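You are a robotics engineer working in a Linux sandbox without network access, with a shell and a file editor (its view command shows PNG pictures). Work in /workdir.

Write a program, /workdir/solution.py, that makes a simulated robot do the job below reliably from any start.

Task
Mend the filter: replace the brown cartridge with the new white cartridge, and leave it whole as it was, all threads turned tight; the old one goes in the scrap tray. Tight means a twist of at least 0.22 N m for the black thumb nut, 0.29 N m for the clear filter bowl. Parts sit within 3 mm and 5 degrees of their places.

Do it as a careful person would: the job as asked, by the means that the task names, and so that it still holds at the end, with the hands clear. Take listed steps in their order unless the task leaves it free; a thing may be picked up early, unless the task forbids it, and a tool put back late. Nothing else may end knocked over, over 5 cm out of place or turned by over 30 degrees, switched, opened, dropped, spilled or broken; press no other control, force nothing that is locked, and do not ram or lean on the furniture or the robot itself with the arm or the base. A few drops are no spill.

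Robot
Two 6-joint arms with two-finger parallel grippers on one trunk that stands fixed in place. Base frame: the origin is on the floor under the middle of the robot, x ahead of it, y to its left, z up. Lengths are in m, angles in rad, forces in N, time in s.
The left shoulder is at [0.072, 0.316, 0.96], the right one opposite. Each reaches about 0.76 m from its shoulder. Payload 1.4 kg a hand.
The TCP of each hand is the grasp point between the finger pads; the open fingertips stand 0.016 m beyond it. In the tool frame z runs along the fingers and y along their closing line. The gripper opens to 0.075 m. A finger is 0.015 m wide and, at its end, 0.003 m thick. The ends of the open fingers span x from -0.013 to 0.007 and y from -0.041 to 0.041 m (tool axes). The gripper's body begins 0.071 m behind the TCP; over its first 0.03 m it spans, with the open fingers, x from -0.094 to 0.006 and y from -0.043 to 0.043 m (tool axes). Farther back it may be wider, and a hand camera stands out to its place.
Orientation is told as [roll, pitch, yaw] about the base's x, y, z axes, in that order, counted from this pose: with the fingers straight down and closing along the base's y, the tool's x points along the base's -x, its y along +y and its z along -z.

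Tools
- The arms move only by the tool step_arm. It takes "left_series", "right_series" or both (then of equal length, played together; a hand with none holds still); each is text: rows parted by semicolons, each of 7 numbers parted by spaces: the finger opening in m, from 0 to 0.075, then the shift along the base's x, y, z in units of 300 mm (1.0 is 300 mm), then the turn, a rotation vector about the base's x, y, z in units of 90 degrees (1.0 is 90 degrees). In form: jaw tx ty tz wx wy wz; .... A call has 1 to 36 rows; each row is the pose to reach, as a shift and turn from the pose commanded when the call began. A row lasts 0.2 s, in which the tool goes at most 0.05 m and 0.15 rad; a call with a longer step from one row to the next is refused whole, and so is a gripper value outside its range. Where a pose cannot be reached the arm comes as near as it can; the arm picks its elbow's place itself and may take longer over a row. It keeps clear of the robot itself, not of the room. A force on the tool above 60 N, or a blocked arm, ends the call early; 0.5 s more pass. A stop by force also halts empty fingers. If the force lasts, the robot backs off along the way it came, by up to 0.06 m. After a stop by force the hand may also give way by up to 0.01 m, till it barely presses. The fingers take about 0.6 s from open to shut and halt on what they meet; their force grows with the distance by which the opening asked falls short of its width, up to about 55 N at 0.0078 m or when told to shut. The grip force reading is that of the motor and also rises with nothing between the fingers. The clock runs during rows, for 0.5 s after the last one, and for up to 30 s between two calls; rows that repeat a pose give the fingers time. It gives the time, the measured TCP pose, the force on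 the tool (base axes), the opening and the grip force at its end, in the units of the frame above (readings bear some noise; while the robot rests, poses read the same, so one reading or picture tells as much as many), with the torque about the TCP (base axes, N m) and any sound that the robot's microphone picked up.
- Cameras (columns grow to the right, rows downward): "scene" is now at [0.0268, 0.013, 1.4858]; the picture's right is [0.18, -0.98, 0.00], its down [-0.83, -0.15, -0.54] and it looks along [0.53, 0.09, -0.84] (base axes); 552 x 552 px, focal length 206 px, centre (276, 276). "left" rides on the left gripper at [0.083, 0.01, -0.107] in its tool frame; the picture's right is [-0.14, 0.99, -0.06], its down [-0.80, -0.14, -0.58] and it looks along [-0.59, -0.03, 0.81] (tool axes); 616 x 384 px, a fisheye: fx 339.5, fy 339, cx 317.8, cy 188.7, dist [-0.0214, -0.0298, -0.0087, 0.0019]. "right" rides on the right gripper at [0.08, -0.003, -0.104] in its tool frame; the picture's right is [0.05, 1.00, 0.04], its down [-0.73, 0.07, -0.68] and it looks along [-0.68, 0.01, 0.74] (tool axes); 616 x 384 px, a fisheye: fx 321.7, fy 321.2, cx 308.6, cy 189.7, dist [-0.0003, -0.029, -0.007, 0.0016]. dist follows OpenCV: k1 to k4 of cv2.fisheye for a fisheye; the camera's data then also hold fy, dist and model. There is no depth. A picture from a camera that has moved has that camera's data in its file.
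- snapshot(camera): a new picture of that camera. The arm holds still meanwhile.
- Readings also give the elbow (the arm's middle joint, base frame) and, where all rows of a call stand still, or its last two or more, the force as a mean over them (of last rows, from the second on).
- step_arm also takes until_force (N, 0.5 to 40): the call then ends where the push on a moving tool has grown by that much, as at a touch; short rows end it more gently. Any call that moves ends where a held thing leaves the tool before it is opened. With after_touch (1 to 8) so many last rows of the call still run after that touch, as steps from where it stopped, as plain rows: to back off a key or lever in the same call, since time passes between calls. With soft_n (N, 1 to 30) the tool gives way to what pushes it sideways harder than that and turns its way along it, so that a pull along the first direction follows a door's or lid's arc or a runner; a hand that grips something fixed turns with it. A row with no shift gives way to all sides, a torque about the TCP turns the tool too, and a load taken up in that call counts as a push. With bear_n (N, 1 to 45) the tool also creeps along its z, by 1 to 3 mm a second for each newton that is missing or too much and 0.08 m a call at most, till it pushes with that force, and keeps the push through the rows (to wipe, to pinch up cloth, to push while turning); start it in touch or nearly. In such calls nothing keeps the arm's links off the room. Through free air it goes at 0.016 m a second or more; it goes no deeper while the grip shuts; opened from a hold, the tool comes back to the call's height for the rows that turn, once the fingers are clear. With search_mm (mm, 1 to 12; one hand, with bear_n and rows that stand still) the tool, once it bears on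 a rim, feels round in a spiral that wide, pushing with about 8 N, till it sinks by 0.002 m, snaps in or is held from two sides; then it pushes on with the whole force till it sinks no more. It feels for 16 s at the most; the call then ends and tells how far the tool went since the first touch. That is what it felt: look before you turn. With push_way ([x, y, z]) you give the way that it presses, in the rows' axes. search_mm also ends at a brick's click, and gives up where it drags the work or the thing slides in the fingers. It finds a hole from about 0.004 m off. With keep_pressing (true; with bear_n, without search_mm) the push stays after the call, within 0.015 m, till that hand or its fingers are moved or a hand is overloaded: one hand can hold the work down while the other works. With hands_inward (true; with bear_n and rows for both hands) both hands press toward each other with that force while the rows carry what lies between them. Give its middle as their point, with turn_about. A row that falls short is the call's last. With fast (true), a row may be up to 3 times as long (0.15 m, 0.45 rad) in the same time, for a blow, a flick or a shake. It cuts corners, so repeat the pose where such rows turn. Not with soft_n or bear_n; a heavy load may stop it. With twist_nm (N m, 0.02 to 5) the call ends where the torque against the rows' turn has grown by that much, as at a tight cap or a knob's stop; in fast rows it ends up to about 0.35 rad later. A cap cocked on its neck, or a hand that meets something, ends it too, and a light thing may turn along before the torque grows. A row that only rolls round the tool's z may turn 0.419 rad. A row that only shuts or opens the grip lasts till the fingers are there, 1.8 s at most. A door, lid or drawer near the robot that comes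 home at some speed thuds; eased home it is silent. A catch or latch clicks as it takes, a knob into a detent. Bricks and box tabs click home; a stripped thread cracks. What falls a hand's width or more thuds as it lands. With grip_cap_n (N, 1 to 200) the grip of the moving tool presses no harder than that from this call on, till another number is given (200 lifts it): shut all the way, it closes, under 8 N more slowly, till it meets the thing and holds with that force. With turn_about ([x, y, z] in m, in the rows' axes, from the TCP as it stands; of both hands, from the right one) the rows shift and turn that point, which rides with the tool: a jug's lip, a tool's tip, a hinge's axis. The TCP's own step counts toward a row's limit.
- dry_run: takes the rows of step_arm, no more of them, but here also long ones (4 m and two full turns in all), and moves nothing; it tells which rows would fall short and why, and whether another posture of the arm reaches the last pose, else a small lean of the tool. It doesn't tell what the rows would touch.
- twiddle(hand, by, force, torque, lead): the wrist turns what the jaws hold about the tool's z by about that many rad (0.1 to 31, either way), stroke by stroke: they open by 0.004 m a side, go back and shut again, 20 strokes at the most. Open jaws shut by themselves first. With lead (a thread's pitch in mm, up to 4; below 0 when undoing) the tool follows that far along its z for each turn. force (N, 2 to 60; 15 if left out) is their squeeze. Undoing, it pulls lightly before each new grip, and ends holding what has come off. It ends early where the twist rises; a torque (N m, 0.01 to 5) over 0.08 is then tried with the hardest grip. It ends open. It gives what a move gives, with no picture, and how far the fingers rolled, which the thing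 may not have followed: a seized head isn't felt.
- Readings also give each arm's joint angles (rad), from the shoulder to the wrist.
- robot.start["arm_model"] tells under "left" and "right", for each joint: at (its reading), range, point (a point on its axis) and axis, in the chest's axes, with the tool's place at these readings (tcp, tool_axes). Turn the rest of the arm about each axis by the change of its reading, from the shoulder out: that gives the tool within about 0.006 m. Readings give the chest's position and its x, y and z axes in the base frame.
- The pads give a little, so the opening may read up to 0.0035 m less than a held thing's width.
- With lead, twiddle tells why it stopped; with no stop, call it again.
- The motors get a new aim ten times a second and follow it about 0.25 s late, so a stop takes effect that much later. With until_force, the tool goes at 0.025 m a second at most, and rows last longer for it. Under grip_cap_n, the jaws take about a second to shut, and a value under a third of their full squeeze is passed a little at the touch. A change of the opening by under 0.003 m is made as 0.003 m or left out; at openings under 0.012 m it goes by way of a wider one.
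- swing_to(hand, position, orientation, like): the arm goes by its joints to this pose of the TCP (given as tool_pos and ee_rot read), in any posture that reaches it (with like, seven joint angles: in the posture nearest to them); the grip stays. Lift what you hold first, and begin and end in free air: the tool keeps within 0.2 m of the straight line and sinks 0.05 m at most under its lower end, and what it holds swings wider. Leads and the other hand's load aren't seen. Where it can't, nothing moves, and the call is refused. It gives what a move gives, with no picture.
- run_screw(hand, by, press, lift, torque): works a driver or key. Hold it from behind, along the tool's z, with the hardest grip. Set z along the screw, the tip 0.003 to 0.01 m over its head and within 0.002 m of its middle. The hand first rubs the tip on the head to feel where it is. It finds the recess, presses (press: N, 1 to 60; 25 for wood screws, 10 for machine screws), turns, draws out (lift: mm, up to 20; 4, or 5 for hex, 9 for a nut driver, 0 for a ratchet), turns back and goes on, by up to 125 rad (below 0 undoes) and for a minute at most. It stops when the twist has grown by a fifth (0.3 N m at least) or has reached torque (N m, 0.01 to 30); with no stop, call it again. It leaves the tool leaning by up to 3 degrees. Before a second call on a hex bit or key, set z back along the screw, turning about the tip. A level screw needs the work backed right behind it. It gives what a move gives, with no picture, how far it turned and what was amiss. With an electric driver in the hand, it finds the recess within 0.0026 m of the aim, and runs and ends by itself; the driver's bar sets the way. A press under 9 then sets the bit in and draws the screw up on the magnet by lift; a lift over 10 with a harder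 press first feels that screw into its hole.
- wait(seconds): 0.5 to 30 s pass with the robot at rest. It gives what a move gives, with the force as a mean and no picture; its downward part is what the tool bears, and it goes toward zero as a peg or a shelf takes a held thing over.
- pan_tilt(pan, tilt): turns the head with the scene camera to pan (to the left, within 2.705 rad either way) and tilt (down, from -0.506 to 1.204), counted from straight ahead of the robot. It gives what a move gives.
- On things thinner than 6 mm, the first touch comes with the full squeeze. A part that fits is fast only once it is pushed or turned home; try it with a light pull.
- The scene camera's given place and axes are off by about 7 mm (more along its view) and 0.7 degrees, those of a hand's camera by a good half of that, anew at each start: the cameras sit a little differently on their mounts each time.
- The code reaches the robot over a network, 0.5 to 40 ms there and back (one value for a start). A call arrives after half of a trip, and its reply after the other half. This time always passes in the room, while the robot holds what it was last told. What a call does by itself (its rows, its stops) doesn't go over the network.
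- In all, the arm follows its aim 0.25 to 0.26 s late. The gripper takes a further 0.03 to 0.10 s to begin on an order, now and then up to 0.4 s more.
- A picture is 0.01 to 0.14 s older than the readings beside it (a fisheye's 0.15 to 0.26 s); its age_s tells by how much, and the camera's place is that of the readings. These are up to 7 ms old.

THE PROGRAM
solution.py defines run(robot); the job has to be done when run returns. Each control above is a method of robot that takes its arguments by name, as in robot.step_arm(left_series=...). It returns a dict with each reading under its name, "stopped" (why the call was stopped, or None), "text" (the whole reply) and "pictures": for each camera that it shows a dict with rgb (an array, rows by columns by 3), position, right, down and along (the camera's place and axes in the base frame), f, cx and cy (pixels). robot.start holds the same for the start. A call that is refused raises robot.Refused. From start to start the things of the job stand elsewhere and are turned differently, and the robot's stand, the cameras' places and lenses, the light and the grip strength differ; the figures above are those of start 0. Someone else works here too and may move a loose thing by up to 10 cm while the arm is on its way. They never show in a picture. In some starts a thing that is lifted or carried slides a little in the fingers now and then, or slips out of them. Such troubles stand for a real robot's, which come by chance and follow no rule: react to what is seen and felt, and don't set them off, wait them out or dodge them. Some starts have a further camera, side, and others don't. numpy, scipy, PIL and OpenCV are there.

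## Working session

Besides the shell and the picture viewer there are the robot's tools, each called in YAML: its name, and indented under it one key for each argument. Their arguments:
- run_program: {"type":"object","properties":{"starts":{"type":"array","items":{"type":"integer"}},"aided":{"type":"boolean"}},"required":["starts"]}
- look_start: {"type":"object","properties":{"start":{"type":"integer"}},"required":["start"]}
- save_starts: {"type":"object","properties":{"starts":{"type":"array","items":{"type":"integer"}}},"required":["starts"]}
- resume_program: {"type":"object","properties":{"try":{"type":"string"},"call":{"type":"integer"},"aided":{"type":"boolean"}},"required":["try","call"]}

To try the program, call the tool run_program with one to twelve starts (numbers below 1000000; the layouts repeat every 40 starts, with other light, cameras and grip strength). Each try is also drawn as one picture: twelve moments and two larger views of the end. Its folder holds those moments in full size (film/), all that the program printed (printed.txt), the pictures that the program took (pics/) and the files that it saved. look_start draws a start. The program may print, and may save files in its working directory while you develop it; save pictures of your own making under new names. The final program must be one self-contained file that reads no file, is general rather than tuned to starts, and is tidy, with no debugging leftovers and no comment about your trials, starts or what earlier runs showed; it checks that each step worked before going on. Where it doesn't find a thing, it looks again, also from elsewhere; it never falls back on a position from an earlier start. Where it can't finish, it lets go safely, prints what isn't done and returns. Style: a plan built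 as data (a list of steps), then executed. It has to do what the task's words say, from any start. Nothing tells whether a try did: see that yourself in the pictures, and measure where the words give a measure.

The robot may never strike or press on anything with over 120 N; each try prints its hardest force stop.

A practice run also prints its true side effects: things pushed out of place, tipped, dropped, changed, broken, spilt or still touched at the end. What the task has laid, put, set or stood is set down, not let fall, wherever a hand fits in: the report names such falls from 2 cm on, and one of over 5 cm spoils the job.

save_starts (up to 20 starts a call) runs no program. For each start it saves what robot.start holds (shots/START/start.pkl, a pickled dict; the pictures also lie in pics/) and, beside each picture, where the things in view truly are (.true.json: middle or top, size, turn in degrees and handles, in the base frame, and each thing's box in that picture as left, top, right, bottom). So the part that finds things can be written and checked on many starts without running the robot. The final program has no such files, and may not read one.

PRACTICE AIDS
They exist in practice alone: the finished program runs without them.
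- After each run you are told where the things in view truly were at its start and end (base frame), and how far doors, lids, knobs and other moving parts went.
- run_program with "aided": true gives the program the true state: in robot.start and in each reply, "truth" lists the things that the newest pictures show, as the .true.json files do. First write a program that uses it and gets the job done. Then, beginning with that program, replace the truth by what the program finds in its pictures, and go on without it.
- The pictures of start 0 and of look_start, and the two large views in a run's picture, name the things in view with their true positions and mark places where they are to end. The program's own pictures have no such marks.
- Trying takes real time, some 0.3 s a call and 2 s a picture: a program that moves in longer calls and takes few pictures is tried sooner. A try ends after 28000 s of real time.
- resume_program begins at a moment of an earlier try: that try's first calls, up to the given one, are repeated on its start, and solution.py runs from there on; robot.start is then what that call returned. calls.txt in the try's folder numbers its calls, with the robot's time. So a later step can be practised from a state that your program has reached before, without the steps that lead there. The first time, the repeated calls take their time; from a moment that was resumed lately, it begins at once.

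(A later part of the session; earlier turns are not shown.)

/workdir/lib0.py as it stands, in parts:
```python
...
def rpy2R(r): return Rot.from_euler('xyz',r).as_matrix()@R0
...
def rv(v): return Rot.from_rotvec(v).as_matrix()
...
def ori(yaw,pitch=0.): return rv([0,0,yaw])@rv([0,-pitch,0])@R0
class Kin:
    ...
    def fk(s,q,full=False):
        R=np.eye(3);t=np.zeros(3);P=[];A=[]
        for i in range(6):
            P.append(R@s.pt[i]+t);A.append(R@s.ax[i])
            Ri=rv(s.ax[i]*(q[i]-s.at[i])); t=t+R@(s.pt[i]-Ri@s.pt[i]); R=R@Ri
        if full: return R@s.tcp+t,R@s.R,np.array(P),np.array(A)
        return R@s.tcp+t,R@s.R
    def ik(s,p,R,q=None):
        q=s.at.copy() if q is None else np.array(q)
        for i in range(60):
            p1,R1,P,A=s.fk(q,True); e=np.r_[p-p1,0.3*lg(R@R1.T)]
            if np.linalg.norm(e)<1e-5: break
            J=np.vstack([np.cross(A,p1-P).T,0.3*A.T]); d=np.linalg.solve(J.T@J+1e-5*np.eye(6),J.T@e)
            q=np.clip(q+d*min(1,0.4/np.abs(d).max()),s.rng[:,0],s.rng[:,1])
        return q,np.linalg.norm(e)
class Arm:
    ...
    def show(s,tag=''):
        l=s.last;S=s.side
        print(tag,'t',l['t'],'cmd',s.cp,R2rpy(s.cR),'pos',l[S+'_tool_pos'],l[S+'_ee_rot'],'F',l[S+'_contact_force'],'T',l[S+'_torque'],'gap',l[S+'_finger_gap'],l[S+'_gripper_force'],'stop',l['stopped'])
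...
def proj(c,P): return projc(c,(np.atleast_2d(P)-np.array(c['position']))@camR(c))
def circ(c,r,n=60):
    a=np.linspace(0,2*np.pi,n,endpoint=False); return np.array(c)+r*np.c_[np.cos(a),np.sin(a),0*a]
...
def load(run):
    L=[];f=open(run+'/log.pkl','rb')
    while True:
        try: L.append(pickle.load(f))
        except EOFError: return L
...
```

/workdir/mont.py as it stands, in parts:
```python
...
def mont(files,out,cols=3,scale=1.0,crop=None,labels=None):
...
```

View /workdir/v/a.png

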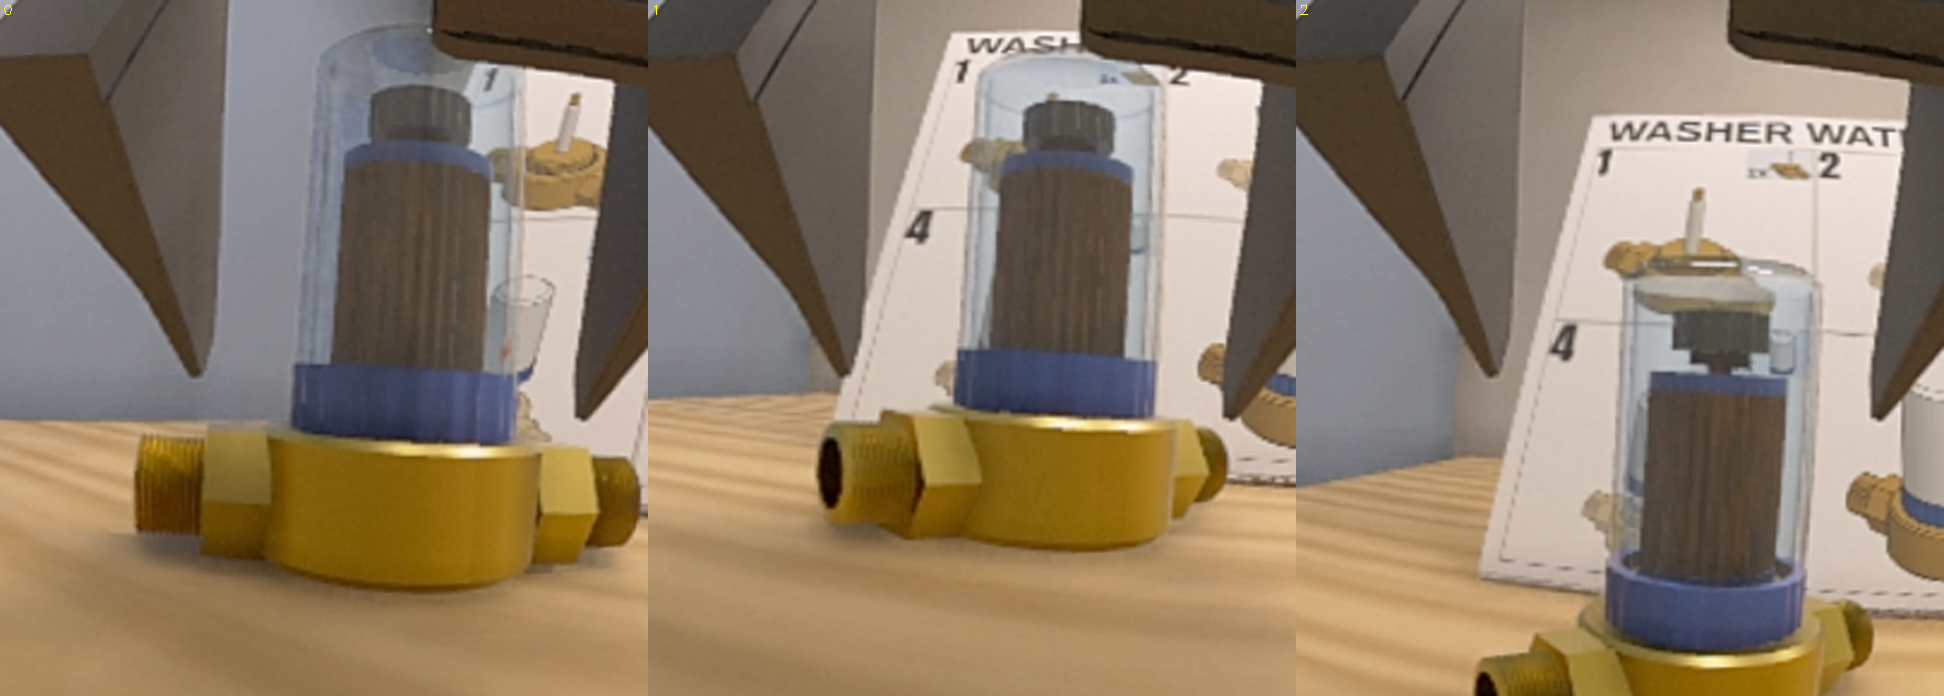

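```bash
cd /workdir; cat > geo.py <<'E'
from lib0 import *
from scipy.spatial import cKDTree
def grid(a,b,d=0.005):
    return np.stack(np.meshgrid(*[np.linspace(a[i],b[i],max(2,int(abs(b[i]-a[i])/d)+1)) for i in range(3)]),-1).reshape(-1,3)
def hand(g):
    P=[]
    for s,back in((1,-0.08),(-1,-0.105)):
        for z in np.arange(0.016,-0.069,-0.004):
            x0=max(back,np.interp(-z,[-.016,.033,.042,.05],[-.006,-.055,-.075,-.105])); t=np.interp(-z,[-.016,.012,.05],[.003,.008,.025])
            P.append(grid([x0,s*g,z],[.007,s*(g+t),z]))
    P.append(grid([-.094,-.043,-.071],[.006,.043,-.09])); P.append(grid([-.094,-.015,-.09],[-.07,.015,-.11]))
    for z in np.arange(-.09,-.2,-.008): P.append(circ([-.044,0,z],.029,24))
    P.append(grid([-.015,-.004,-.12],[.08,.004,-.128]))
    P.append(grid([-.013]*3,[.013]*3)@rv([0,-0.7,0]).T+[.09,0,-.115])
    return np.unique(np.vstack(P).round(4),axis=0)
def cyl(a,b,r):
    d=(b-a);L=np.linalg.norm(d);d/=L;u=np.cross(d,[.3,.5,.8]);u/=np.linalg.norm(u);v=np.cross(d,u);an=np.linspace(0,6.28,24)
    return np.vstack([a+d*t+r*(np.outer(np.cos(an),u)+np.outer(np.sin(an),v)) for t in np.linspace(0,L,int(L/.008)+2)])
def wrist(K,q):
    p,R,P,A=K.fk(q,True); c=p+R@[-.044,0,-.166]; o=P[4]-c;o/=np.linalg.norm(o)
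    return np.vstack([cyl(c+o*.035,c+o*.105,.034),cyl(P[3],P[2],.032)])
if __name__=='__main__':
    st=pickle.load(open('shots/0/start.pkl','rb'));KL=Kin(st,'left');KR=Kin(st,'right')
    c=np.array([0.43,0.24,0.74]); HL=hand(0.034)
    yaws=np.radians(np.arange(-120,121,15)); TL=[]
    for y in yaws:
        p=c+[0,0,.118];q,e=KL.ik(p,ori(y)); TL.append(cKDTree(np.vstack([p+HL@ori(y).T,wrist(KL,q)])) if e<1e-4 else None)
    out=[]
    for kind,phi,r,g in [('hex',30,.042,.015),('nip',35,.057,.012),('nip',45,.057,.012)]:
      HR=hand(g)
      for mode,psis in (('S',[10,20,25,30]),('D',[30,40,50])):
       for psi in psis:
        best={}
        for sg in (1,-1):
          for az in range(-180,180,15):
            u=rv([0,0,np.radians(az)])[:,0]; w=rv(u*np.radians(phi*sg))@[0,0,1]; a=np.radians(psi)
            z=-(w*np.cos(a)+u*np.sin(a)); x=(u*np.cos(a)-w*np.sin(a))*(1 if mode=='D' else -1); R=np.array([x,np.cross(z,x),z]).T
            p=c+[0,0,.0165]+u*r-R@[-.002,0,.009]
            q,e=KR.ik(p,R,[.9,1.2,1.2,.5,1.57,0])
            if e>1e-4: continue
            X=p+HR@R.T; low=(X[HR[:,2]<-.02][:,2].min()-c[2]); X=np.vstack([X,wrist(KR,q)])
            col=np.hypot(*(X[X[:,2]>c[2]+.04]-c)[:,:2].T).min()-.029
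            d=np.array([t.query(X[::2],distance_upper_bound=.08)[0].min() if t else 0 for t in TL]); win=[min(d[i:i+5]) for i in range(len(d)-4)]
            i=np.argmax(win); best.setdefault(sg,[]).append((round(win[i],3),az,int(np.degrees(yaws[i+2])),round(q[2],2),round(low,3),round(col,3)))
        for sg in best: print(kind,phi,mode,psi,sg,'low,col',*best[sg][0][4:],[(float(b[0]),b[1],b[2],float(b[3])) for b in sorted(best[sg],reverse=True)[:4]],len(best[sg]))
E
time python3 geo.py
```

```text
hex 30 S 10 1 low,col 0.024 0.008 [(0.009, -45, 59, 0.68), (0.003, -60, 45, 1.03)] 2
hex 30 S 10 -1 low,col 0.024 0.008 [(0.009, 165, 59, 0.93), (0.002, -180, 29, 1.13)] 2
hex 30 S 20 1 low,col 0.015 0.011 [(0.021, -45, 59, 0.49), (0.021, -60, 45, 1.06)] 2
hex 30 S 20 -1 low,col 0.016 0.011 [(0.021, 165, 59, 0.9), (0.014, -180, 75, 1.22)] 2
hex 30 S 25 1 low,col 0.007 0.012 [(0.026, -60, 45, 1.06), (0.02, -75, 29, 1.34)] 2
hex 30 S 25 -1 low,col 0.011 0.012 [(0.026, 165, 59, 0.87), (0.026, -180, 75, 1.24)] 2
hex 30 S 30 1 low,col -0.002 0.013 [(0.032, -60, 45, 1.04), (0.032, -75, 29, 1.36)] 2
hex 30 S 30 -1 low,col 0.004 0.013 [(0.032, 165, 45, 0.81), (0.032, -180, 59, 1.25)] 2
hex 30 D 30 1 low,col 0.023 -0.019 [(0.002, -45, 75, 0.76), (0.002, -60, 59, 1.07), (0.001, -75, 45, 1.18), (0.001, -90, 29, 1.18)] 6
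hex 30 D 30 -1 low,col 0.023 -0.019 [(0.002, 150, 29, 0.45), (0.002, -180, 45, 1.15), (0.001, 165, 29, 0.97), (0.001, -135, 45, 0.9)] 6
hex 30 D 40 1 low,col 0.019 -0.01 [(0.002, -45, 75, 0.64), (0.002, -60, 75, 1.12), (0.002, -75, 59, 1.33), (0.002, -120, 14, 1.18)] 7
hex 30 D 40 -1 low,col 0.019 -0.008 [(0.002, 165, 14, 0.98), (0.002, -120, 75, 1.0), (0.001, -135, 14, 1.27), (0.001, -150, 0, 1.38)] 6
hex 30 D 50 1 low,col 0.007 0.003 [(0.016, -150, 0, 0.68), (0.004, -60, 75, 1.13), (0.003, -75, 45, 1.41), (0.003, -90, 29, 1.54)] 7
hex 30 D 50 -1 low,col 0.007 0.007 [(0.013, 165, 29, 0.94), (0.007, -105, 75, 0.97), (0.005, -180, 59, 1.32), (0.003, -120, 45, 1.32)] 7
nip 35 S 10 1 low,col 0.022 0.022 [(0.025, -45, 59, 0.92), (0.014, -60, 29, 1.22)] 2
nip 35 S 10 -1 low,col 0.022 0.022 [(0.024, 150, 45, 0.71), (0.02, 165, 75, 1.13), (0.005, -180, 75, 1.32)] 3
nip 35 S 20 1 low,col 0.013 0.026 [(0.036, -45, 45, 0.78), (0.036, -60, 29, 1.23), (0.023, -75, 14, 1.45)] 3
nip 35 S 20 -1 low,col 0.015 0.026 [(0.035, 165, 59, 1.09), (0.032, -180, 75, 1.38)] 2
nip 35 S 25 1 low,col 0.005 0.027 [(0.041, -45, 75, 0.66), (0.041, -60, 59, 1.21), (0.035, -75, 29, 1.48)] 3
nip 35 S 25 -1 low,col 0.009 0.027 [(0.041, 165, 45, 1.05), (0.041, -180, 75, 1.39)] 2
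nip 35 S 30 1 low,col -0.004 0.027 [(0.045, -45, 59, 0.04), (0.045, -60, 45, 1.18), (0.045, -75, 29, 1.49)] 3
nip 35 S 30 -1 low,col 0.002 0.027 [(0.046, 165, 45, 0.99), (0.046, -180, 75, 1.39)] 2
nip 35 D 30 1 low,col 0.022 -0.004 [(0.002, -45, 75, 0.98), (0.002, -60, 45, 1.25), (0.002, -120, 0, 0.92), (0.001, -75, 29, 1.36)] 6
nip 35 D 30 -1 low,col 0.022 -0.003 [(0.002, 165, 59, 1.16), (0.002, 150, 29, 0.78), (0.002, -120, 75, 0.51), (0.001, -135, 29, 1.08)] 7
nip 35 D 40 1 low,col 0.018 0.008 [(0.012, -45, 75, 0.88), (0.01, -135, -14, 0.91), (0.007, -60, 45, 1.28), (0.007, -105, 0, 1.48)] 7
nip 35 D 40 -1 low,col 0.018 0.01 [(0.024, 150, 0, 0.5), (0.007, 165, 45, 1.16), (0.007, -120, 59, 1.11), (0.004, -180, 75, 1.41)] 7
nip 35 D 50 1 low,col 0.006 0.022 [(0.031, -150, 0, 0.72), (0.021, -60, 75, 1.27), (0.02, -45, 75, 0.66), (0.02, -135, -14, 1.28)] 8
nip 35 D 50 -1 low,col 0.006 0.022 [(0.028, 165, 29, 1.09), (0.022, -105, 75, 1.02), (0.017, -120, 45, 1.41), (0.017, -135, 14, 1.6)] 7
nip 45 S 10 1 low,col 0.016 0.022 [(0.029, -30, 75, 0.79), (0.028, -45, 29, 1.22), (0.023, -60, 14, 1.44), (0.016, -75, 0, 1.53)] 4
nip 45 S 10 -1 low,col 0.016 0.022 [(0.029, 165, 75, 1.37), (0.029, 150, 45, 1.08), (0.023, -180, -14, 1.51)] 3
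nip 45 S 20 1 low,col 0.006 0.024 [(0.038, -45, 29, 1.1), (0.038, -60, 14, 1.43), (0.035, -75, 14, 1.6)] 3
nip 45 S 20 -1 low,col 0.009 0.024 [(0.043, 150, 0, 0.89), (0.038, 165, 59, 1.32), (0.026, -180, 75, 1.54)] 3
nip 45 S 25 1 low,col -0.001 0.025 [(0.042, -45, 29, 1.02), (0.042, -60, 14, 1.4), (0.042, -75, 14, 1.61)] 3
nip 45 S 25 -1 low,col 0.003 0.025 [(0.045, 165, 0, 1.27), (0.045, 150, -14, 0.74), (0.041, -180, 75, 1.54)] 3
nip 45 S 30 1 low,col -0.009 0.027 [(0.048, -60, 75, 1.36), (0.047, -45, 29, 0.91), (0.047, -75, 14, 1.61)] 3
nip 45 S 30 -1 low,col -0.003 0.027 [(0.05, 165, 14, 1.21), (0.05, 150, 0, 0.5), (0.047, -180, 0, 1.53)] 3
nip 45 D 30 1 low,col 0.016 0.009 [(0.015, -30, 75, 0.87), (0.014, -120, -14, 0.91), (0.009, -45, 45, 1.27), (0.009, -90, 0, 1.47)] 7
nip 45 D 30 -1 low,col 0.016 0.009 [(0.022, 135, 14, 0.5), (0.009, 150, 45, 1.14), (0.006, 165, 75, 1.4), (0.005, -135, 75, 1.1)] 7
nip 45 D 40 1 low,col 0.012 0.018 [(0.026, -135, -14, 0.78), (0.021, -45, 75, 1.19), (0.019, -30, 75, 0.38), (0.017, -120, -14, 1.29)] 8
nip 45 D 40 -1 low,col 0.012 0.018 [(0.03, 150, 14, 0.99), (0.019, 165, 59, 1.38), (0.018, -120, 75, 1.05), (0.014, -135, 29, 1.41)] 7
nip 45 D 50 1 low,col 0.005 0.022 [(0.039, -135, 0, 1.21), (0.035, -60, 75, 1.44), (0.032, -120, 14, 1.53), (0.031, -45, 75, 1.03)] 7
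nip 45 D 50 -1 low,col 0.005 0.022 [(0.041, 150, 14, 0.69), (0.038, 165, 14, 1.31), (0.033, -120, 75, 1.37), (0.031, -135, 59, 1.61)] 8
real	0m17.326s
user	0m17.357s
sys	0m0.068s
```

```bash
cd /workdir
cat > fing.py <<'E'
from lib0 import *
from mont import *
res=0.00025
u,v=np.meshgrid(np.arange(-.085,.085,res),np.arange(0.03,-.085,-res))
acc={'left':[],'right':[]};C=[]
for s in range(40):
    st=pickle.load(open(f'shots/{s}/start.pkl','rb'))
    for side in acc:
        c=st['pictures'][side];p=np.array(st[side+'_tool_pos']);R=rpy2R(st[side+'_ee_rot'])
        C.append(np.r_[(c['position']-p)@R,c['along']@R,c['right']@R,c['f'],c['cx'],c['cy']])
        m=proj(c,p+np.c_[0*u.ravel()+.007,u.ravel(),v.ravel()]@R.T).astype('float32').reshape(*u.shape,2)
        acc[side].append(cv2.remap(c['rgb'][...,::-1],m[...,0],m[...,1],cv2.INTER_CUBIC))
C=np.array(C)
for k in (0,1): print(C[k::2].mean(0),'\n',C[k::2].std(0))
ims=[]
for im in [np.median(acc['left']+acc['right'],axis=0)]+[acc['left'][3],acc['right'][29]]:
    o=(255*(im/255.)**.6).astype('uint8')
    for a in np.arange(-.08,.085,.01):
        for b in np.arange(-.08,.03,.01): cv2.circle(o,(int((a+.085)/res),int((.03-b)/res)),3 if abs(a)+abs(b)<.001 else 1,(0,0,255),-1)
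    ims.append(o)
mont(ims,'v/a.png',3)
E
python3 fing.py
```

```text
[  0.0815   0.0074  -0.1055  -0.61    -0.0583   0.7881  -0.0977   0.9933  -0.0009 329.165  308.8125 192.255 ] 
 [ 0.003   0.0033  0.0018  0.0363  0.0353  0.0282  0.0415  0.0043  0.0454 12.8202 10.0774  4.7195]
[  0.0839  -0.0068  -0.1067  -0.6072   0.0532   0.7903   0.1016   0.9925   0.0114 329.2    306.975  190.8875] 
 [ 0.0032  0.0032  0.002   0.0393  0.0389  0.0307  0.0538  0.0058  0.0403 11.8089  8.7881  4.3201]
```

View /workdir/v/a.png

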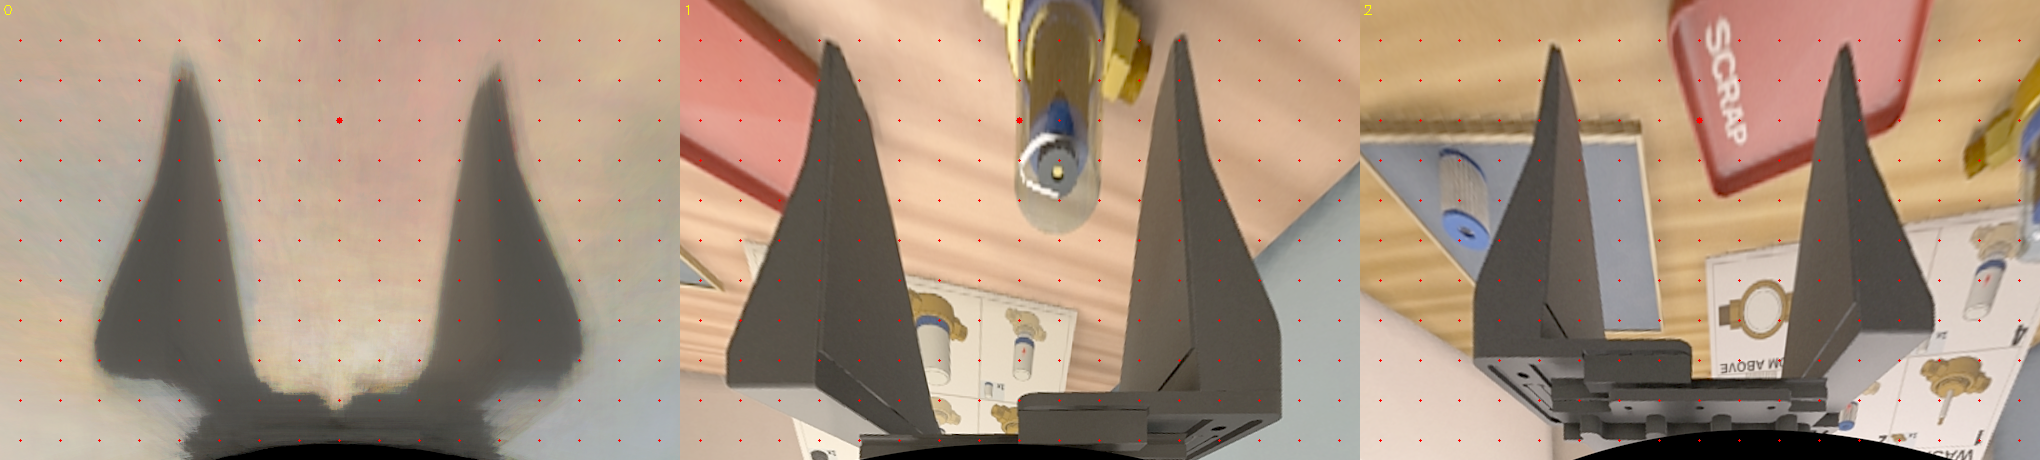

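```bash
mkdir -p /workdir/src; cd /workdir/src; cat > a_base.py <<'E'
from collections import namedtuple

import cv2
import numpy as np
from scipy.spatial.transform import Rotation

UP = np.array([0.0, 0.0, 1.0])
EYE = np.eye(3)
FINGERS_DOWN = np.diag([-1.0, 1.0, -1.0])
JOINTS = [0, 1, 3, 4, 5, 6]  # the readings list one joint that does not move
OPEN = 0.075


class Trouble(Exception):
    """A step did not have the effect that it should have."""


# --------------------------------------------------------------------------
# Geometry
# --------------------------------------------------------------------------

def turn(vector):
    """The rotation matrix of a rotation vector."""
    return cv2.Rodrigues(np.asarray(vector, float))[0]


def turn_vector(matrix):
    return Rotation.from_matrix(matrix).as_rotvec()


def frame(rotation=EYE, position=(0.0, 0.0, 0.0)):
    pose = np.eye(4)
    pose[:3, :3], pose[:3, 3] = rotation, position
    return pose


def nudge(six):
    """The pose of a shift and a rotation vector."""
    return frame(turn(six[3:]), six[:3])


def inverse(pose):
    return frame(pose[:3, :3].T, -pose[:3, :3].T @ pose[:3, 3])


def apply(pose, points):
    return np.asarray(points) @ pose[:3, :3].T + pose[:3, 3]


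def shifted(pose, shift):
    return frame(pose[:3, :3], pose[:3, 3] + shift)


def spun(pose, centre, angle):
    """The pose turned about the upright line through centre."""
    rotation = turn(UP * angle)
    return frame(rotation, centre - rotation @ centre) @ pose


def pointing(yaw, pitch=0.0):
    """Tool axes with the fingers down, then tipped outward by pitch, then yawed."""
    return turn(UP * yaw) @ turn([0, -pitch, 0]) @ FINGERS_DOWN


def heading(vector):
    return np.arctan2(vector[1], vector[0])


def wrapped(angle, period=2 * np.pi):
    return (angle + period / 2) % period - period / 2


def norm(vectors):
    return np.linalg.norm(vectors, axis=-1)


def unit(vectors):
    return vectors / (norm(vectors)[..., None] + 1e-12)


class Chain:
    """The kinematics of one arm."""

    def __init__(self, start, side):
        model, chest = start["arm_model"][side], np.array(start["chest position"])
        self.at = np.array(model["at"])[JOINTS]
        self.low, self.high = np.array(model["range"])[JOINTS].T
        self.points = np.array(model["point"])[JOINTS] + chest
        self.axes = unit(np.array(model["axis"])[JOINTS])
        self.tool = frame(turn(turn_vector(np.array(model["tool_axes"]).T)), model["tcp"] + chest)
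        self.base = self.points[0]

    def links(self, joints):
        """The tool pose, and a point on and the direction of each joint's axis."""
        rotation, shift = EYE, np.zeros(3)
        points, axes = np.empty((6, 3)), np.empty((6, 3))
        for i in range(6):
            points[i], axes[i] = rotation @ self.points[i] + shift, rotation @ self.axes[i]
            rotation = rotation @ turn(self.axes[i] * (joints[i] - self.at[i]))
            shift = points[i] - rotation @ self.points[i]
        return frame(rotation, shift) @ self.tool, points, axes

    def forward(self, joints):
        return self.links(joints)[0]

    def jacobian(self, joints):
        pose, points, axes = self.links(joints)
        return np.vstack([np.cross(axes, pose[:3, 3] - points).T, axes.T])

    def weight_torques(self, joints):
        """Roughly what the arm's own weight puts on each joint."""
        pose, points, axes = self.links(joints)
        lever = np.cross(axes, UP)
        masses = [(1.0, points[2], 2), (1.2, points[3], 3), (0.9, apply(pose, [-0.044, 0, -0.12]), 5)]
        return sum(9.8 * mass * ((at - points) * lever).sum(1) * (np.arange(6) < borne_by)
                   for mass, at, borne_by in masses)


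class Picture:
    """A camera's picture with its lens model."""

    def __init__(self, data):
        self.rgb = np.asarray(data["rgb"], np.float32)
        axes = np.array([data["right"], data["down"], data["along"]]).T
        self.pose = frame(turn(turn_vector(axes)), data["position"])
        self.focal = np.array([data["f"], data.get("fy", data["f"])])
        self.centre = np.array([data["cx"], data["cy"]]) - 0.5
        self.dist = data["dist"] if data.get("model") == "fisheye" else None
        self.tone = cv2.GaussianBlur(np.log(self.rgb + 25), (0, 0), 0.7)

    def _stretch(self, angle):
        return 1 + sum(k * angle ** (2 * i + 2) for i, k in enumerate(self.dist))

    def pixels(self, points):
        """Where points, given in the camera's axes, show."""
        if self.dist is None:
            return self.centre + self.focal * points[..., :2] / np.maximum(points[..., 2:], 1e-3)
        off_axis = norm(points[..., :2]) + 1e-12
        angle = np.minimum(np.arctan2(off_axis, points[..., 2]), 1.4)
        return self.centre + self.focal * points[..., :2] * (angle * self._stretch(angle) / off_axis)[..., None]

    def rays(self, pixels):
        """The lines of sight through pixels, in the camera's axes."""
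        flat = (np.asarray(pixels, float) - self.centre) / self.focal
        radius = norm(flat) + 1e-12
        angle = np.arctan(radius)
        if self.dist is not None:
            for _ in range(8):
                angle = np.minimum(radius / self._stretch(angle), 1.4)
        return np.concatenate([flat * (np.sin(angle) / radius)[..., None], np.cos(angle)[..., None]], -1)

    def shows(self, pixels, margin=4):
        size = np.array(self.rgb.shape[1::-1])
        inside = np.all((pixels >= margin) & (pixels <= size - 1 - margin), axis=-1)
        return inside & (self.dist is None or norm((pixels - self.centre) / self.focal) < 0.95)


def sample(image, pixels):
    """The image's values at a two-dimensional array of pixel positions."""
    pixels = np.asarray(pixels, np.float32)
    return cv2.remap(image, pixels[..., 0], pixels[..., 1], cv2.INTER_LINEAR, borderMode=cv2.BORDER_REPLICATE)


E
cat > b_model.py <<'E'
# --------------------------------------------------------------------------
# Shapes of the parts (in m at nominal size, z from each part's foot)
# --------------------------------------------------------------------------

NOTHING, BRASS, BLUE, BLACK, BROWN, WHITE, GLASS = range(7)
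ALONG_PORTS = frame(np.array([[0.0, 0, 1], [1, 0, 0], [0, 1, 0]]), [0, 0, 0.0165])

# A round or six-sided prism along the z of its own frame.
Solid = namedtuple("Solid", "colour radius low high bore sides frame", defaults=(0.0, 0, np.eye(4)))


def cartridge(colour):
    return [Solid(BLUE, 0.0192, 0.0, 0.004, 0.006), Solid(colour, 0.0188, 0.004, 0.0538),
            Solid(BLUE, 0.0192, 0.0538, 0.0578, 0.006)]


SHAPES = {
    "head": [Solid(BRASS, 0.0356, 0.0, 0.032), Solid(BRASS, 0.023, 0.032, 0.0443),
             Solid(WHITE, 0.0045, 0.0443, 0.101), Solid(BRASS, 0.003, 0.101, 0.1137)],
    "ports": [Solid(BRASS, 0.017, 0.033, 0.049, 0, 6, ALONG_PORTS),
              Solid(BRASS, 0.017, -0.049, -0.033, 0, 6, ALONG_PORTS),
              Solid(BRASS, 0.0117, 0.049, 0.065, 0, 0, ALONG_PORTS),
              Solid(BRASS, 0.0117, -0.065, -0.049, 0, 0, ALONG_PORTS)],
    "old": cartridge(BROWN),
    "new": cartridge(WHITE),
    "nut": [Solid(BLACK, 0.0075, 0.0, 0.004), Solid(BLACK, 0.0133, 0.004, 0.0145, 0.003)],
    "bowl": [Solid(BLUE, 0.0284, 0.0, 0.015, 0.025), Solid(GLASS, 0.0274, 0.015, 0.093)],
}

# The outline of a finger as its hand's camera sees it (tool axes, y from the pad).
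FINGER_BACK = np.array([[0.007, 0.0025, 0.016], [0.007, 0.0075, -0.012],
                        [0.007, 0.0225, -0.048], [0.007, 0.0235, -0.057]])
FINGER_PAD = np.array([[0.007, 0.0, 0.016], [-0.007, 0.0, 0.016], [-0.03, 0.0, -0.008], [-0.055, 0.0, -0.033]])
FINGER_ROOT = np.array([[x, y, z] for x in (0.007, -0.1) for y in (0.0, 0.024) for z in (-0.05, -0.068)])
RAIL = np.array([[x, y, z] for x in (0.009, -0.1) for y in (-0.045, 0.0, 0.045) for z in (-0.056, -0.09)])

Edges = namedtuple("Edges", "owner points tangents")


def line_samples(start, end, spacing):
    count = max(1, int(round(norm(end - start) / spacing)))
    steps = (np.arange(count)[:, None] + 0.5) / count
    return start + steps * (end - start), np.tile(unit(end - start), (count, 1))


def solid_edges(solid, eye, spacing):
    """Points and tangents on a solid's rims and on its outline as seen from eye."""
    pieces = []
    if solid.sides:
        angles = np.arange(solid.sides + 1) * 2 * np.pi / solid.sides
    else:
        eye = apply(inverse(solid.frame), eye)
        reach = norm(eye[:2])
        angles = heading(eye) + np.arccos(min(1.0, solid.radius / reach)) * np.array([-1, 1])
    corners = solid.radius * np.c_[np.cos(angles), np.sin(angles), 0 * angles]
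    for corner in corners[:solid.sides or 2]:
        pieces.append(line_samples(corner + UP * solid.low, corner + UP * solid.high, spacing))
    for height in () if solid.colour == GLASS else (solid.low, solid.high):
        if solid.sides:
            pieces += [line_samples(a + UP * height, b + UP * height, spacing) for a, b in zip(corners, corners[1:])]
            continue
        for radius in filter(None, (solid.radius, solid.bore)):
            around = np.linspace(0, 2 * np.pi, max(8, int(2 * np.pi * radius / spacing)), endpoint=False)
            ring = np.c_[np.cos(around), np.sin(around), 0 * around]
            pieces.append((ring * radius + UP * height, np.cross(UP, ring)))
    points, tangents = map(np.vstack, zip(*pieces))
    return apply(solid.frame, points), tangents @ solid.frame[:3, :3].T


def solid_hits(solid, eye, rays):
    """How far along each ray from eye the solid is met, inf where it is not."""
    eye, rays = apply(inverse(solid.frame), eye), rays @ solid.frame[:3, :3] + 1e-12
    nearest = np.full(len(rays), np.inf)
    angles = (np.arange(solid.sides) + 0.5) * 2 * np.pi / max(solid.sides, 1)
    normals = np.c_[np.cos(angles), np.sin(angles)]
    apothem = solid.radius * np.cos(np.pi / solid.sides) if solid.sides else solid.radius

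    def width(at):
        return (at[:, :2] @ normals.T).max(1) if solid.sides else norm(at[:, :2])

    depths = [(height - eye[2]) / rays[:, 2] for height in (solid.low, solid.high)]
    depths += [(apothem - eye[:2] @ normal) / (rays[:, :2] @ normal) for normal in normals]
    if not solid.sides:
        a, b = (rays[:, :2] ** 2).sum(1), rays[:, :2] @ eye[:2]
        for radius, side in ((solid.radius, -1), (solid.bore, 1)):
            square = b * b - a * (eye[:2] @ eye[:2] - radius ** 2)
            depths.append(np.where(square > 0, (side * np.sqrt(np.abs(square)) - b) / a, -1))
    for depth in depths:
        at = eye + rays * depth[:, None]
        across = width(at)
        on = ((depth > 0) & (across <= apothem + 1e-7) & (across >= solid.bore - 1e-7)
              & (at[:, 2] >= solid.low - 1e-7) & (at[:, 2] <= solid.high + 1e-7))
        nearest = np.where(on, np.minimum(nearest, depth), nearest)
    return nearest


def cast(placed, rays):
    """The depth and colour of what each ray meets; placed maps parts into the camera's axes."""
    depth, colour = np.full(len(rays), np.inf), np.full(len(rays), NOTHING)
    for name, pose in placed.items():
        back = np.linalg.inv(pose)
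        for solid in SHAPES[name]:
            if solid.colour != GLASS:
                hit = solid_hits(solid, back[:3, 3], rays @ back[:3, :3].T)
                colour[hit < depth] = solid.colour
                depth = np.minimum(depth, hit)
    return depth, colour


def part_edges(placed, focal):
    """The parts' edges that no part hides, about three pixels apart."""
    found = []
    for owner, (name, pose) in enumerate(placed.items()):
        eye = np.linalg.inv(pose)[:3, 3]
        for solid in SHAPES[name]:
            points, tangents = solid_edges(solid, eye, 3 * norm(eye) / focal)
            found.append((np.full(len(points), owner), points, tangents, apply(pose, points)))
    owner, points, tangents, seen = map(np.concatenate, zip(*found))
    visible = cast(placed, unit(seen))[0] > norm(seen) - 0.0012
    return Edges(owner[visible], points[visible], tangents[visible])


def finger_points(points, side, gap):
    return (points + [0, gap / 2, 0]) * [1, side, 1]


def finger_edges(gap):
    lines = [finger_points(outline, side, gap) for side in (1, -1)
             for outline in (FINGER_BACK, FINGER_PAD[1:], np.array([FINGER_BACK[0], FINGER_PAD[0]]))]
    pieces = [line_samples(a, b, 0.0015) for line in lines for a, b in zip(line, line[1:])]
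    points, tangents = map(np.vstack, zip(*pieces))
    return Edges(np.zeros(len(points), int), points, tangents)


def hand_mask(picture, tool, gap, grow):
    """The pixels that a gripper covers; tool is its pose in the camera's axes."""
    mask = np.zeros(picture.rgb.shape[:2], np.uint8)
    tip = np.vstack([FINGER_BACK[:2], FINGER_PAD[:3], FINGER_BACK[1] * [1, 0, 1]])
    wedge = np.vstack([FINGER_BACK[1:], FINGER_PAD[2:], FINGER_BACK[1:] * [1, 0, 1]])
    blocks = [finger_points(block, side, gap) for side in (1, -1) for block in (tip, wedge, FINGER_ROOT)]
    for block in blocks + [RAIL]:
        seen = apply(tool, (block[:, None] + block[None]).reshape(-1, 3) / 2)
        if seen[:, 2].min() > 0:
            cv2.fillConvexPoly(mask, cv2.convexHull(picture.pixels(seen).round().astype(np.int32)), 1)
    return cv2.dilate(mask, cv2.getStructuringElement(cv2.MORPH_ELLIPSE, (2 * grow + 1, 2 * grow + 1))) > 0


E
cd ..; cat > fing2.py <<'E'
import pickle,glob,json,sys
exec(open('src/a_base.py').read()); exec(open('src/b_model.py').read())
from lib0 import load,rpy2R
from mont import *
D=[]
for s in range(40):
    st=pickle.load(open(f'shots/{s}/start.pkl','rb'))
    for side in ('left','right'):
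        P=Picture(st['pictures'][side]);T=frame(rpy2R(st[side+'_ee_rot']),st[side+'_tool_pos'])
        D.append([inverse(T)@P.pose,[(P,st[side+'_finger_gap'])],np.zeros(6)])
L=load('runs/010_start0');f=sorted(glob.glob('runs/010_start0/pics/*left.png'))[1:];k=0
for i,(n,kw,r) in enumerate(L):
    if n=='snapshot' and kw['camera']=='left':
        D[0][1].append((Picture(dict(r['pictures']['left'],rgb=cv2.imread(f[k])[...,::-1])),L[i-1][2]['left_finger_gap']));k+=1
print([g for _,g in D[0][1]]); D[0][1]=D[0][1][:5]
B0,P0=FINGER_BACK.copy(),FINGER_PAD.copy()
def geom(g):
    B=B0.copy();Pd=P0.copy();B[:,1]+=g[:4];B[1,2]+=g[4];B[2,2]+=g[5];Pd[1,0]+=g[6];Pd[2,0]+=g[7];Pd[3,0]+=g[8];Pd[2,1]+=g[9];Pd[3,1]+=g[10];B[:,0]+=g[11]*(0.016-B0[:,2])/.07;Pd[:2,1]+=g[12]
    return B,Pd
def pts(g,gap):
    B,Pd=geom(g);X=[];Tn=[]
    for side in (1,-1):
        for o,ns in ((B,(20,20,4)),(Pd[1:],(14,10)),(np.array([B[0],Pd[0]]),(3,))):
            o=finger_points(o,side,gap)
            for a,b,n in zip(o,o[1:],ns):
                t=(np.arange(n)[:,None]+1)/(n+1);X.append(a+t*(b-a));Tn.append(np.tile(unit(b-a),(n,1))*side*(1 if len(o)==4 else -1))
    return np.vstack(X),np.vstack(Tn)
g=np.zeros(13)
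def lin(d,sig):
    out=[]
    for P,gap in d[1]:
        f=lambda x,g:P.pixels(apply(inverse(d[0]@nudge(x)),pts(g,gap)[0]))
        X,Tn=pts(g,gap);u=f(d[2],g);t=unit(P.pixels(apply(inverse(d[0]@nudge(d[2])),X+1e-4*Tn))-u);n=np.c_[t[:,1],-t[:,0]]
        o=np.arange(-3*sig-2,3*sig+2.1,.5);pr=sample(P.rgb.mean(2),u[:,None]+o[:,None]*n[:,None]);pr=cv2.GaussianBlur(pr,(7,1),1.4)
        gr=np.gradient(pr,axis=1); sc=np.minimum(gr/(np.roll(pr,4,1)+25),1)*np.exp(-.5*(o/sig)**2); k=sc[:,1:-1].argmax(1)+1
        for _ in range(3): k=np.clip(k+np.argmax([gr[range(len(k)),k+j] for j in(-1,0,1)],0)-1,1,len(o)-2)
        a,b,c=[gr[range(len(k)),k+j] for j in(-1,0,1)]; e=o[k]+.5*np.clip(.5*(a-c)/(a-2*b+c-1e-9),-1,1)
        w=1/(1+(e/(.5*sig))**2)*(b>1)
        J=np.array([((f(d[2]+v[:6],g+v[6:])-u)*n).sum(1)/1e-5 for v in np.eye(19)*1e-5]).T
        out.append((J,e,w,u))
    return [np.concatenate(a) for a in zip(*out)]
pri=np.diag(1/np.array([.004,.004,.006,.007,.007,.007])**2)
for it,sig in enumerate([20,14,10,6,4,3,3,2,2,1.5,1.5,1,1]):
    H=np.eye(13)/.003**2;b=-H@g;keep=[]
    for d in D:
        J,e,w,u=lin(d,sig);w=w/max(sig*.7,1)**2*(10 if len(d[1])>1 else 1);A=J.T@(w[:,None]*J);r=J.T@(w*e);A[:6,:6]+=pri;r[:6]-=pri@d[2]
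        Ai=np.linalg.inv(A[:6,:6]);H+=A[6:,6:]-A[6:,:6]@Ai@A[:6,6:];b+=r[6:]-A[6:,:6]@Ai@r[:6];keep.append((Ai,A,r,np.median(abs(e))))
    dg=np.linalg.solve(H,b)*(it>3);g+=dg
    for d,(Ai,A,r,_) in zip(D,keep): d[2]+=Ai@(r[:6]-A[:6,6:]@dg)
np.set_printoptions(precision=4,suppress=True,linewidth=150)
print(np.sort([k[3] for k in keep])[[0,40,70,76,77,78,79]]);print(*geom(g),sep='\n');X=np.array([d[2] for d in D]);print(X.mean(0),X.std(0),abs(X).max(0))
ims=[]
for d in (D[6],D[59]):
    im=cv2.resize(d[1][0][0].rgb[...,::-1].astype('uint8'),None,fx=2,fy=2,interpolation=cv2.INTER_CUBIC)
    for p in lin(d,1)[3]: cv2.circle(im,(int(p[0]*2+1),int(p[1]*2+1)),1,(0,255,0),-1)
    ims.append(im[220:,150:1100])
mont(ims,'v/a.png',2)
E
time python3 fing2.py
```

```text
[0.075, 0.075, 0.0599, 0.04, 0.026, 0.012, 0.0]
[0.0869 0.1169 0.135  0.153  0.1536 0.1587 0.1753]
[[ 0.007   0.0029  0.016 ]
 [ 0.0073  0.0075 -0.0114]
 [ 0.0078  0.023  -0.0494]
 [ 0.0079  0.0244 -0.057 ]]
[[ 0.007   0.      0.016 ]
 [-0.004   0.      0.016 ]
 [-0.0248  0.0005 -0.008 ]
 [-0.0476  0.0023 -0.033 ]]
[ 0.0004 -0.0009 -0.0013  0.0002  0.0003  0.0007] [0.0023 0.0022 0.0052 0.0034 0.0028 0.004 ] [0.0071 0.0057 0.0133 0.0093 0.0081 0.012 ]
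real	0m11.747s
user	0m11.203s
sys	0m0.608s
```

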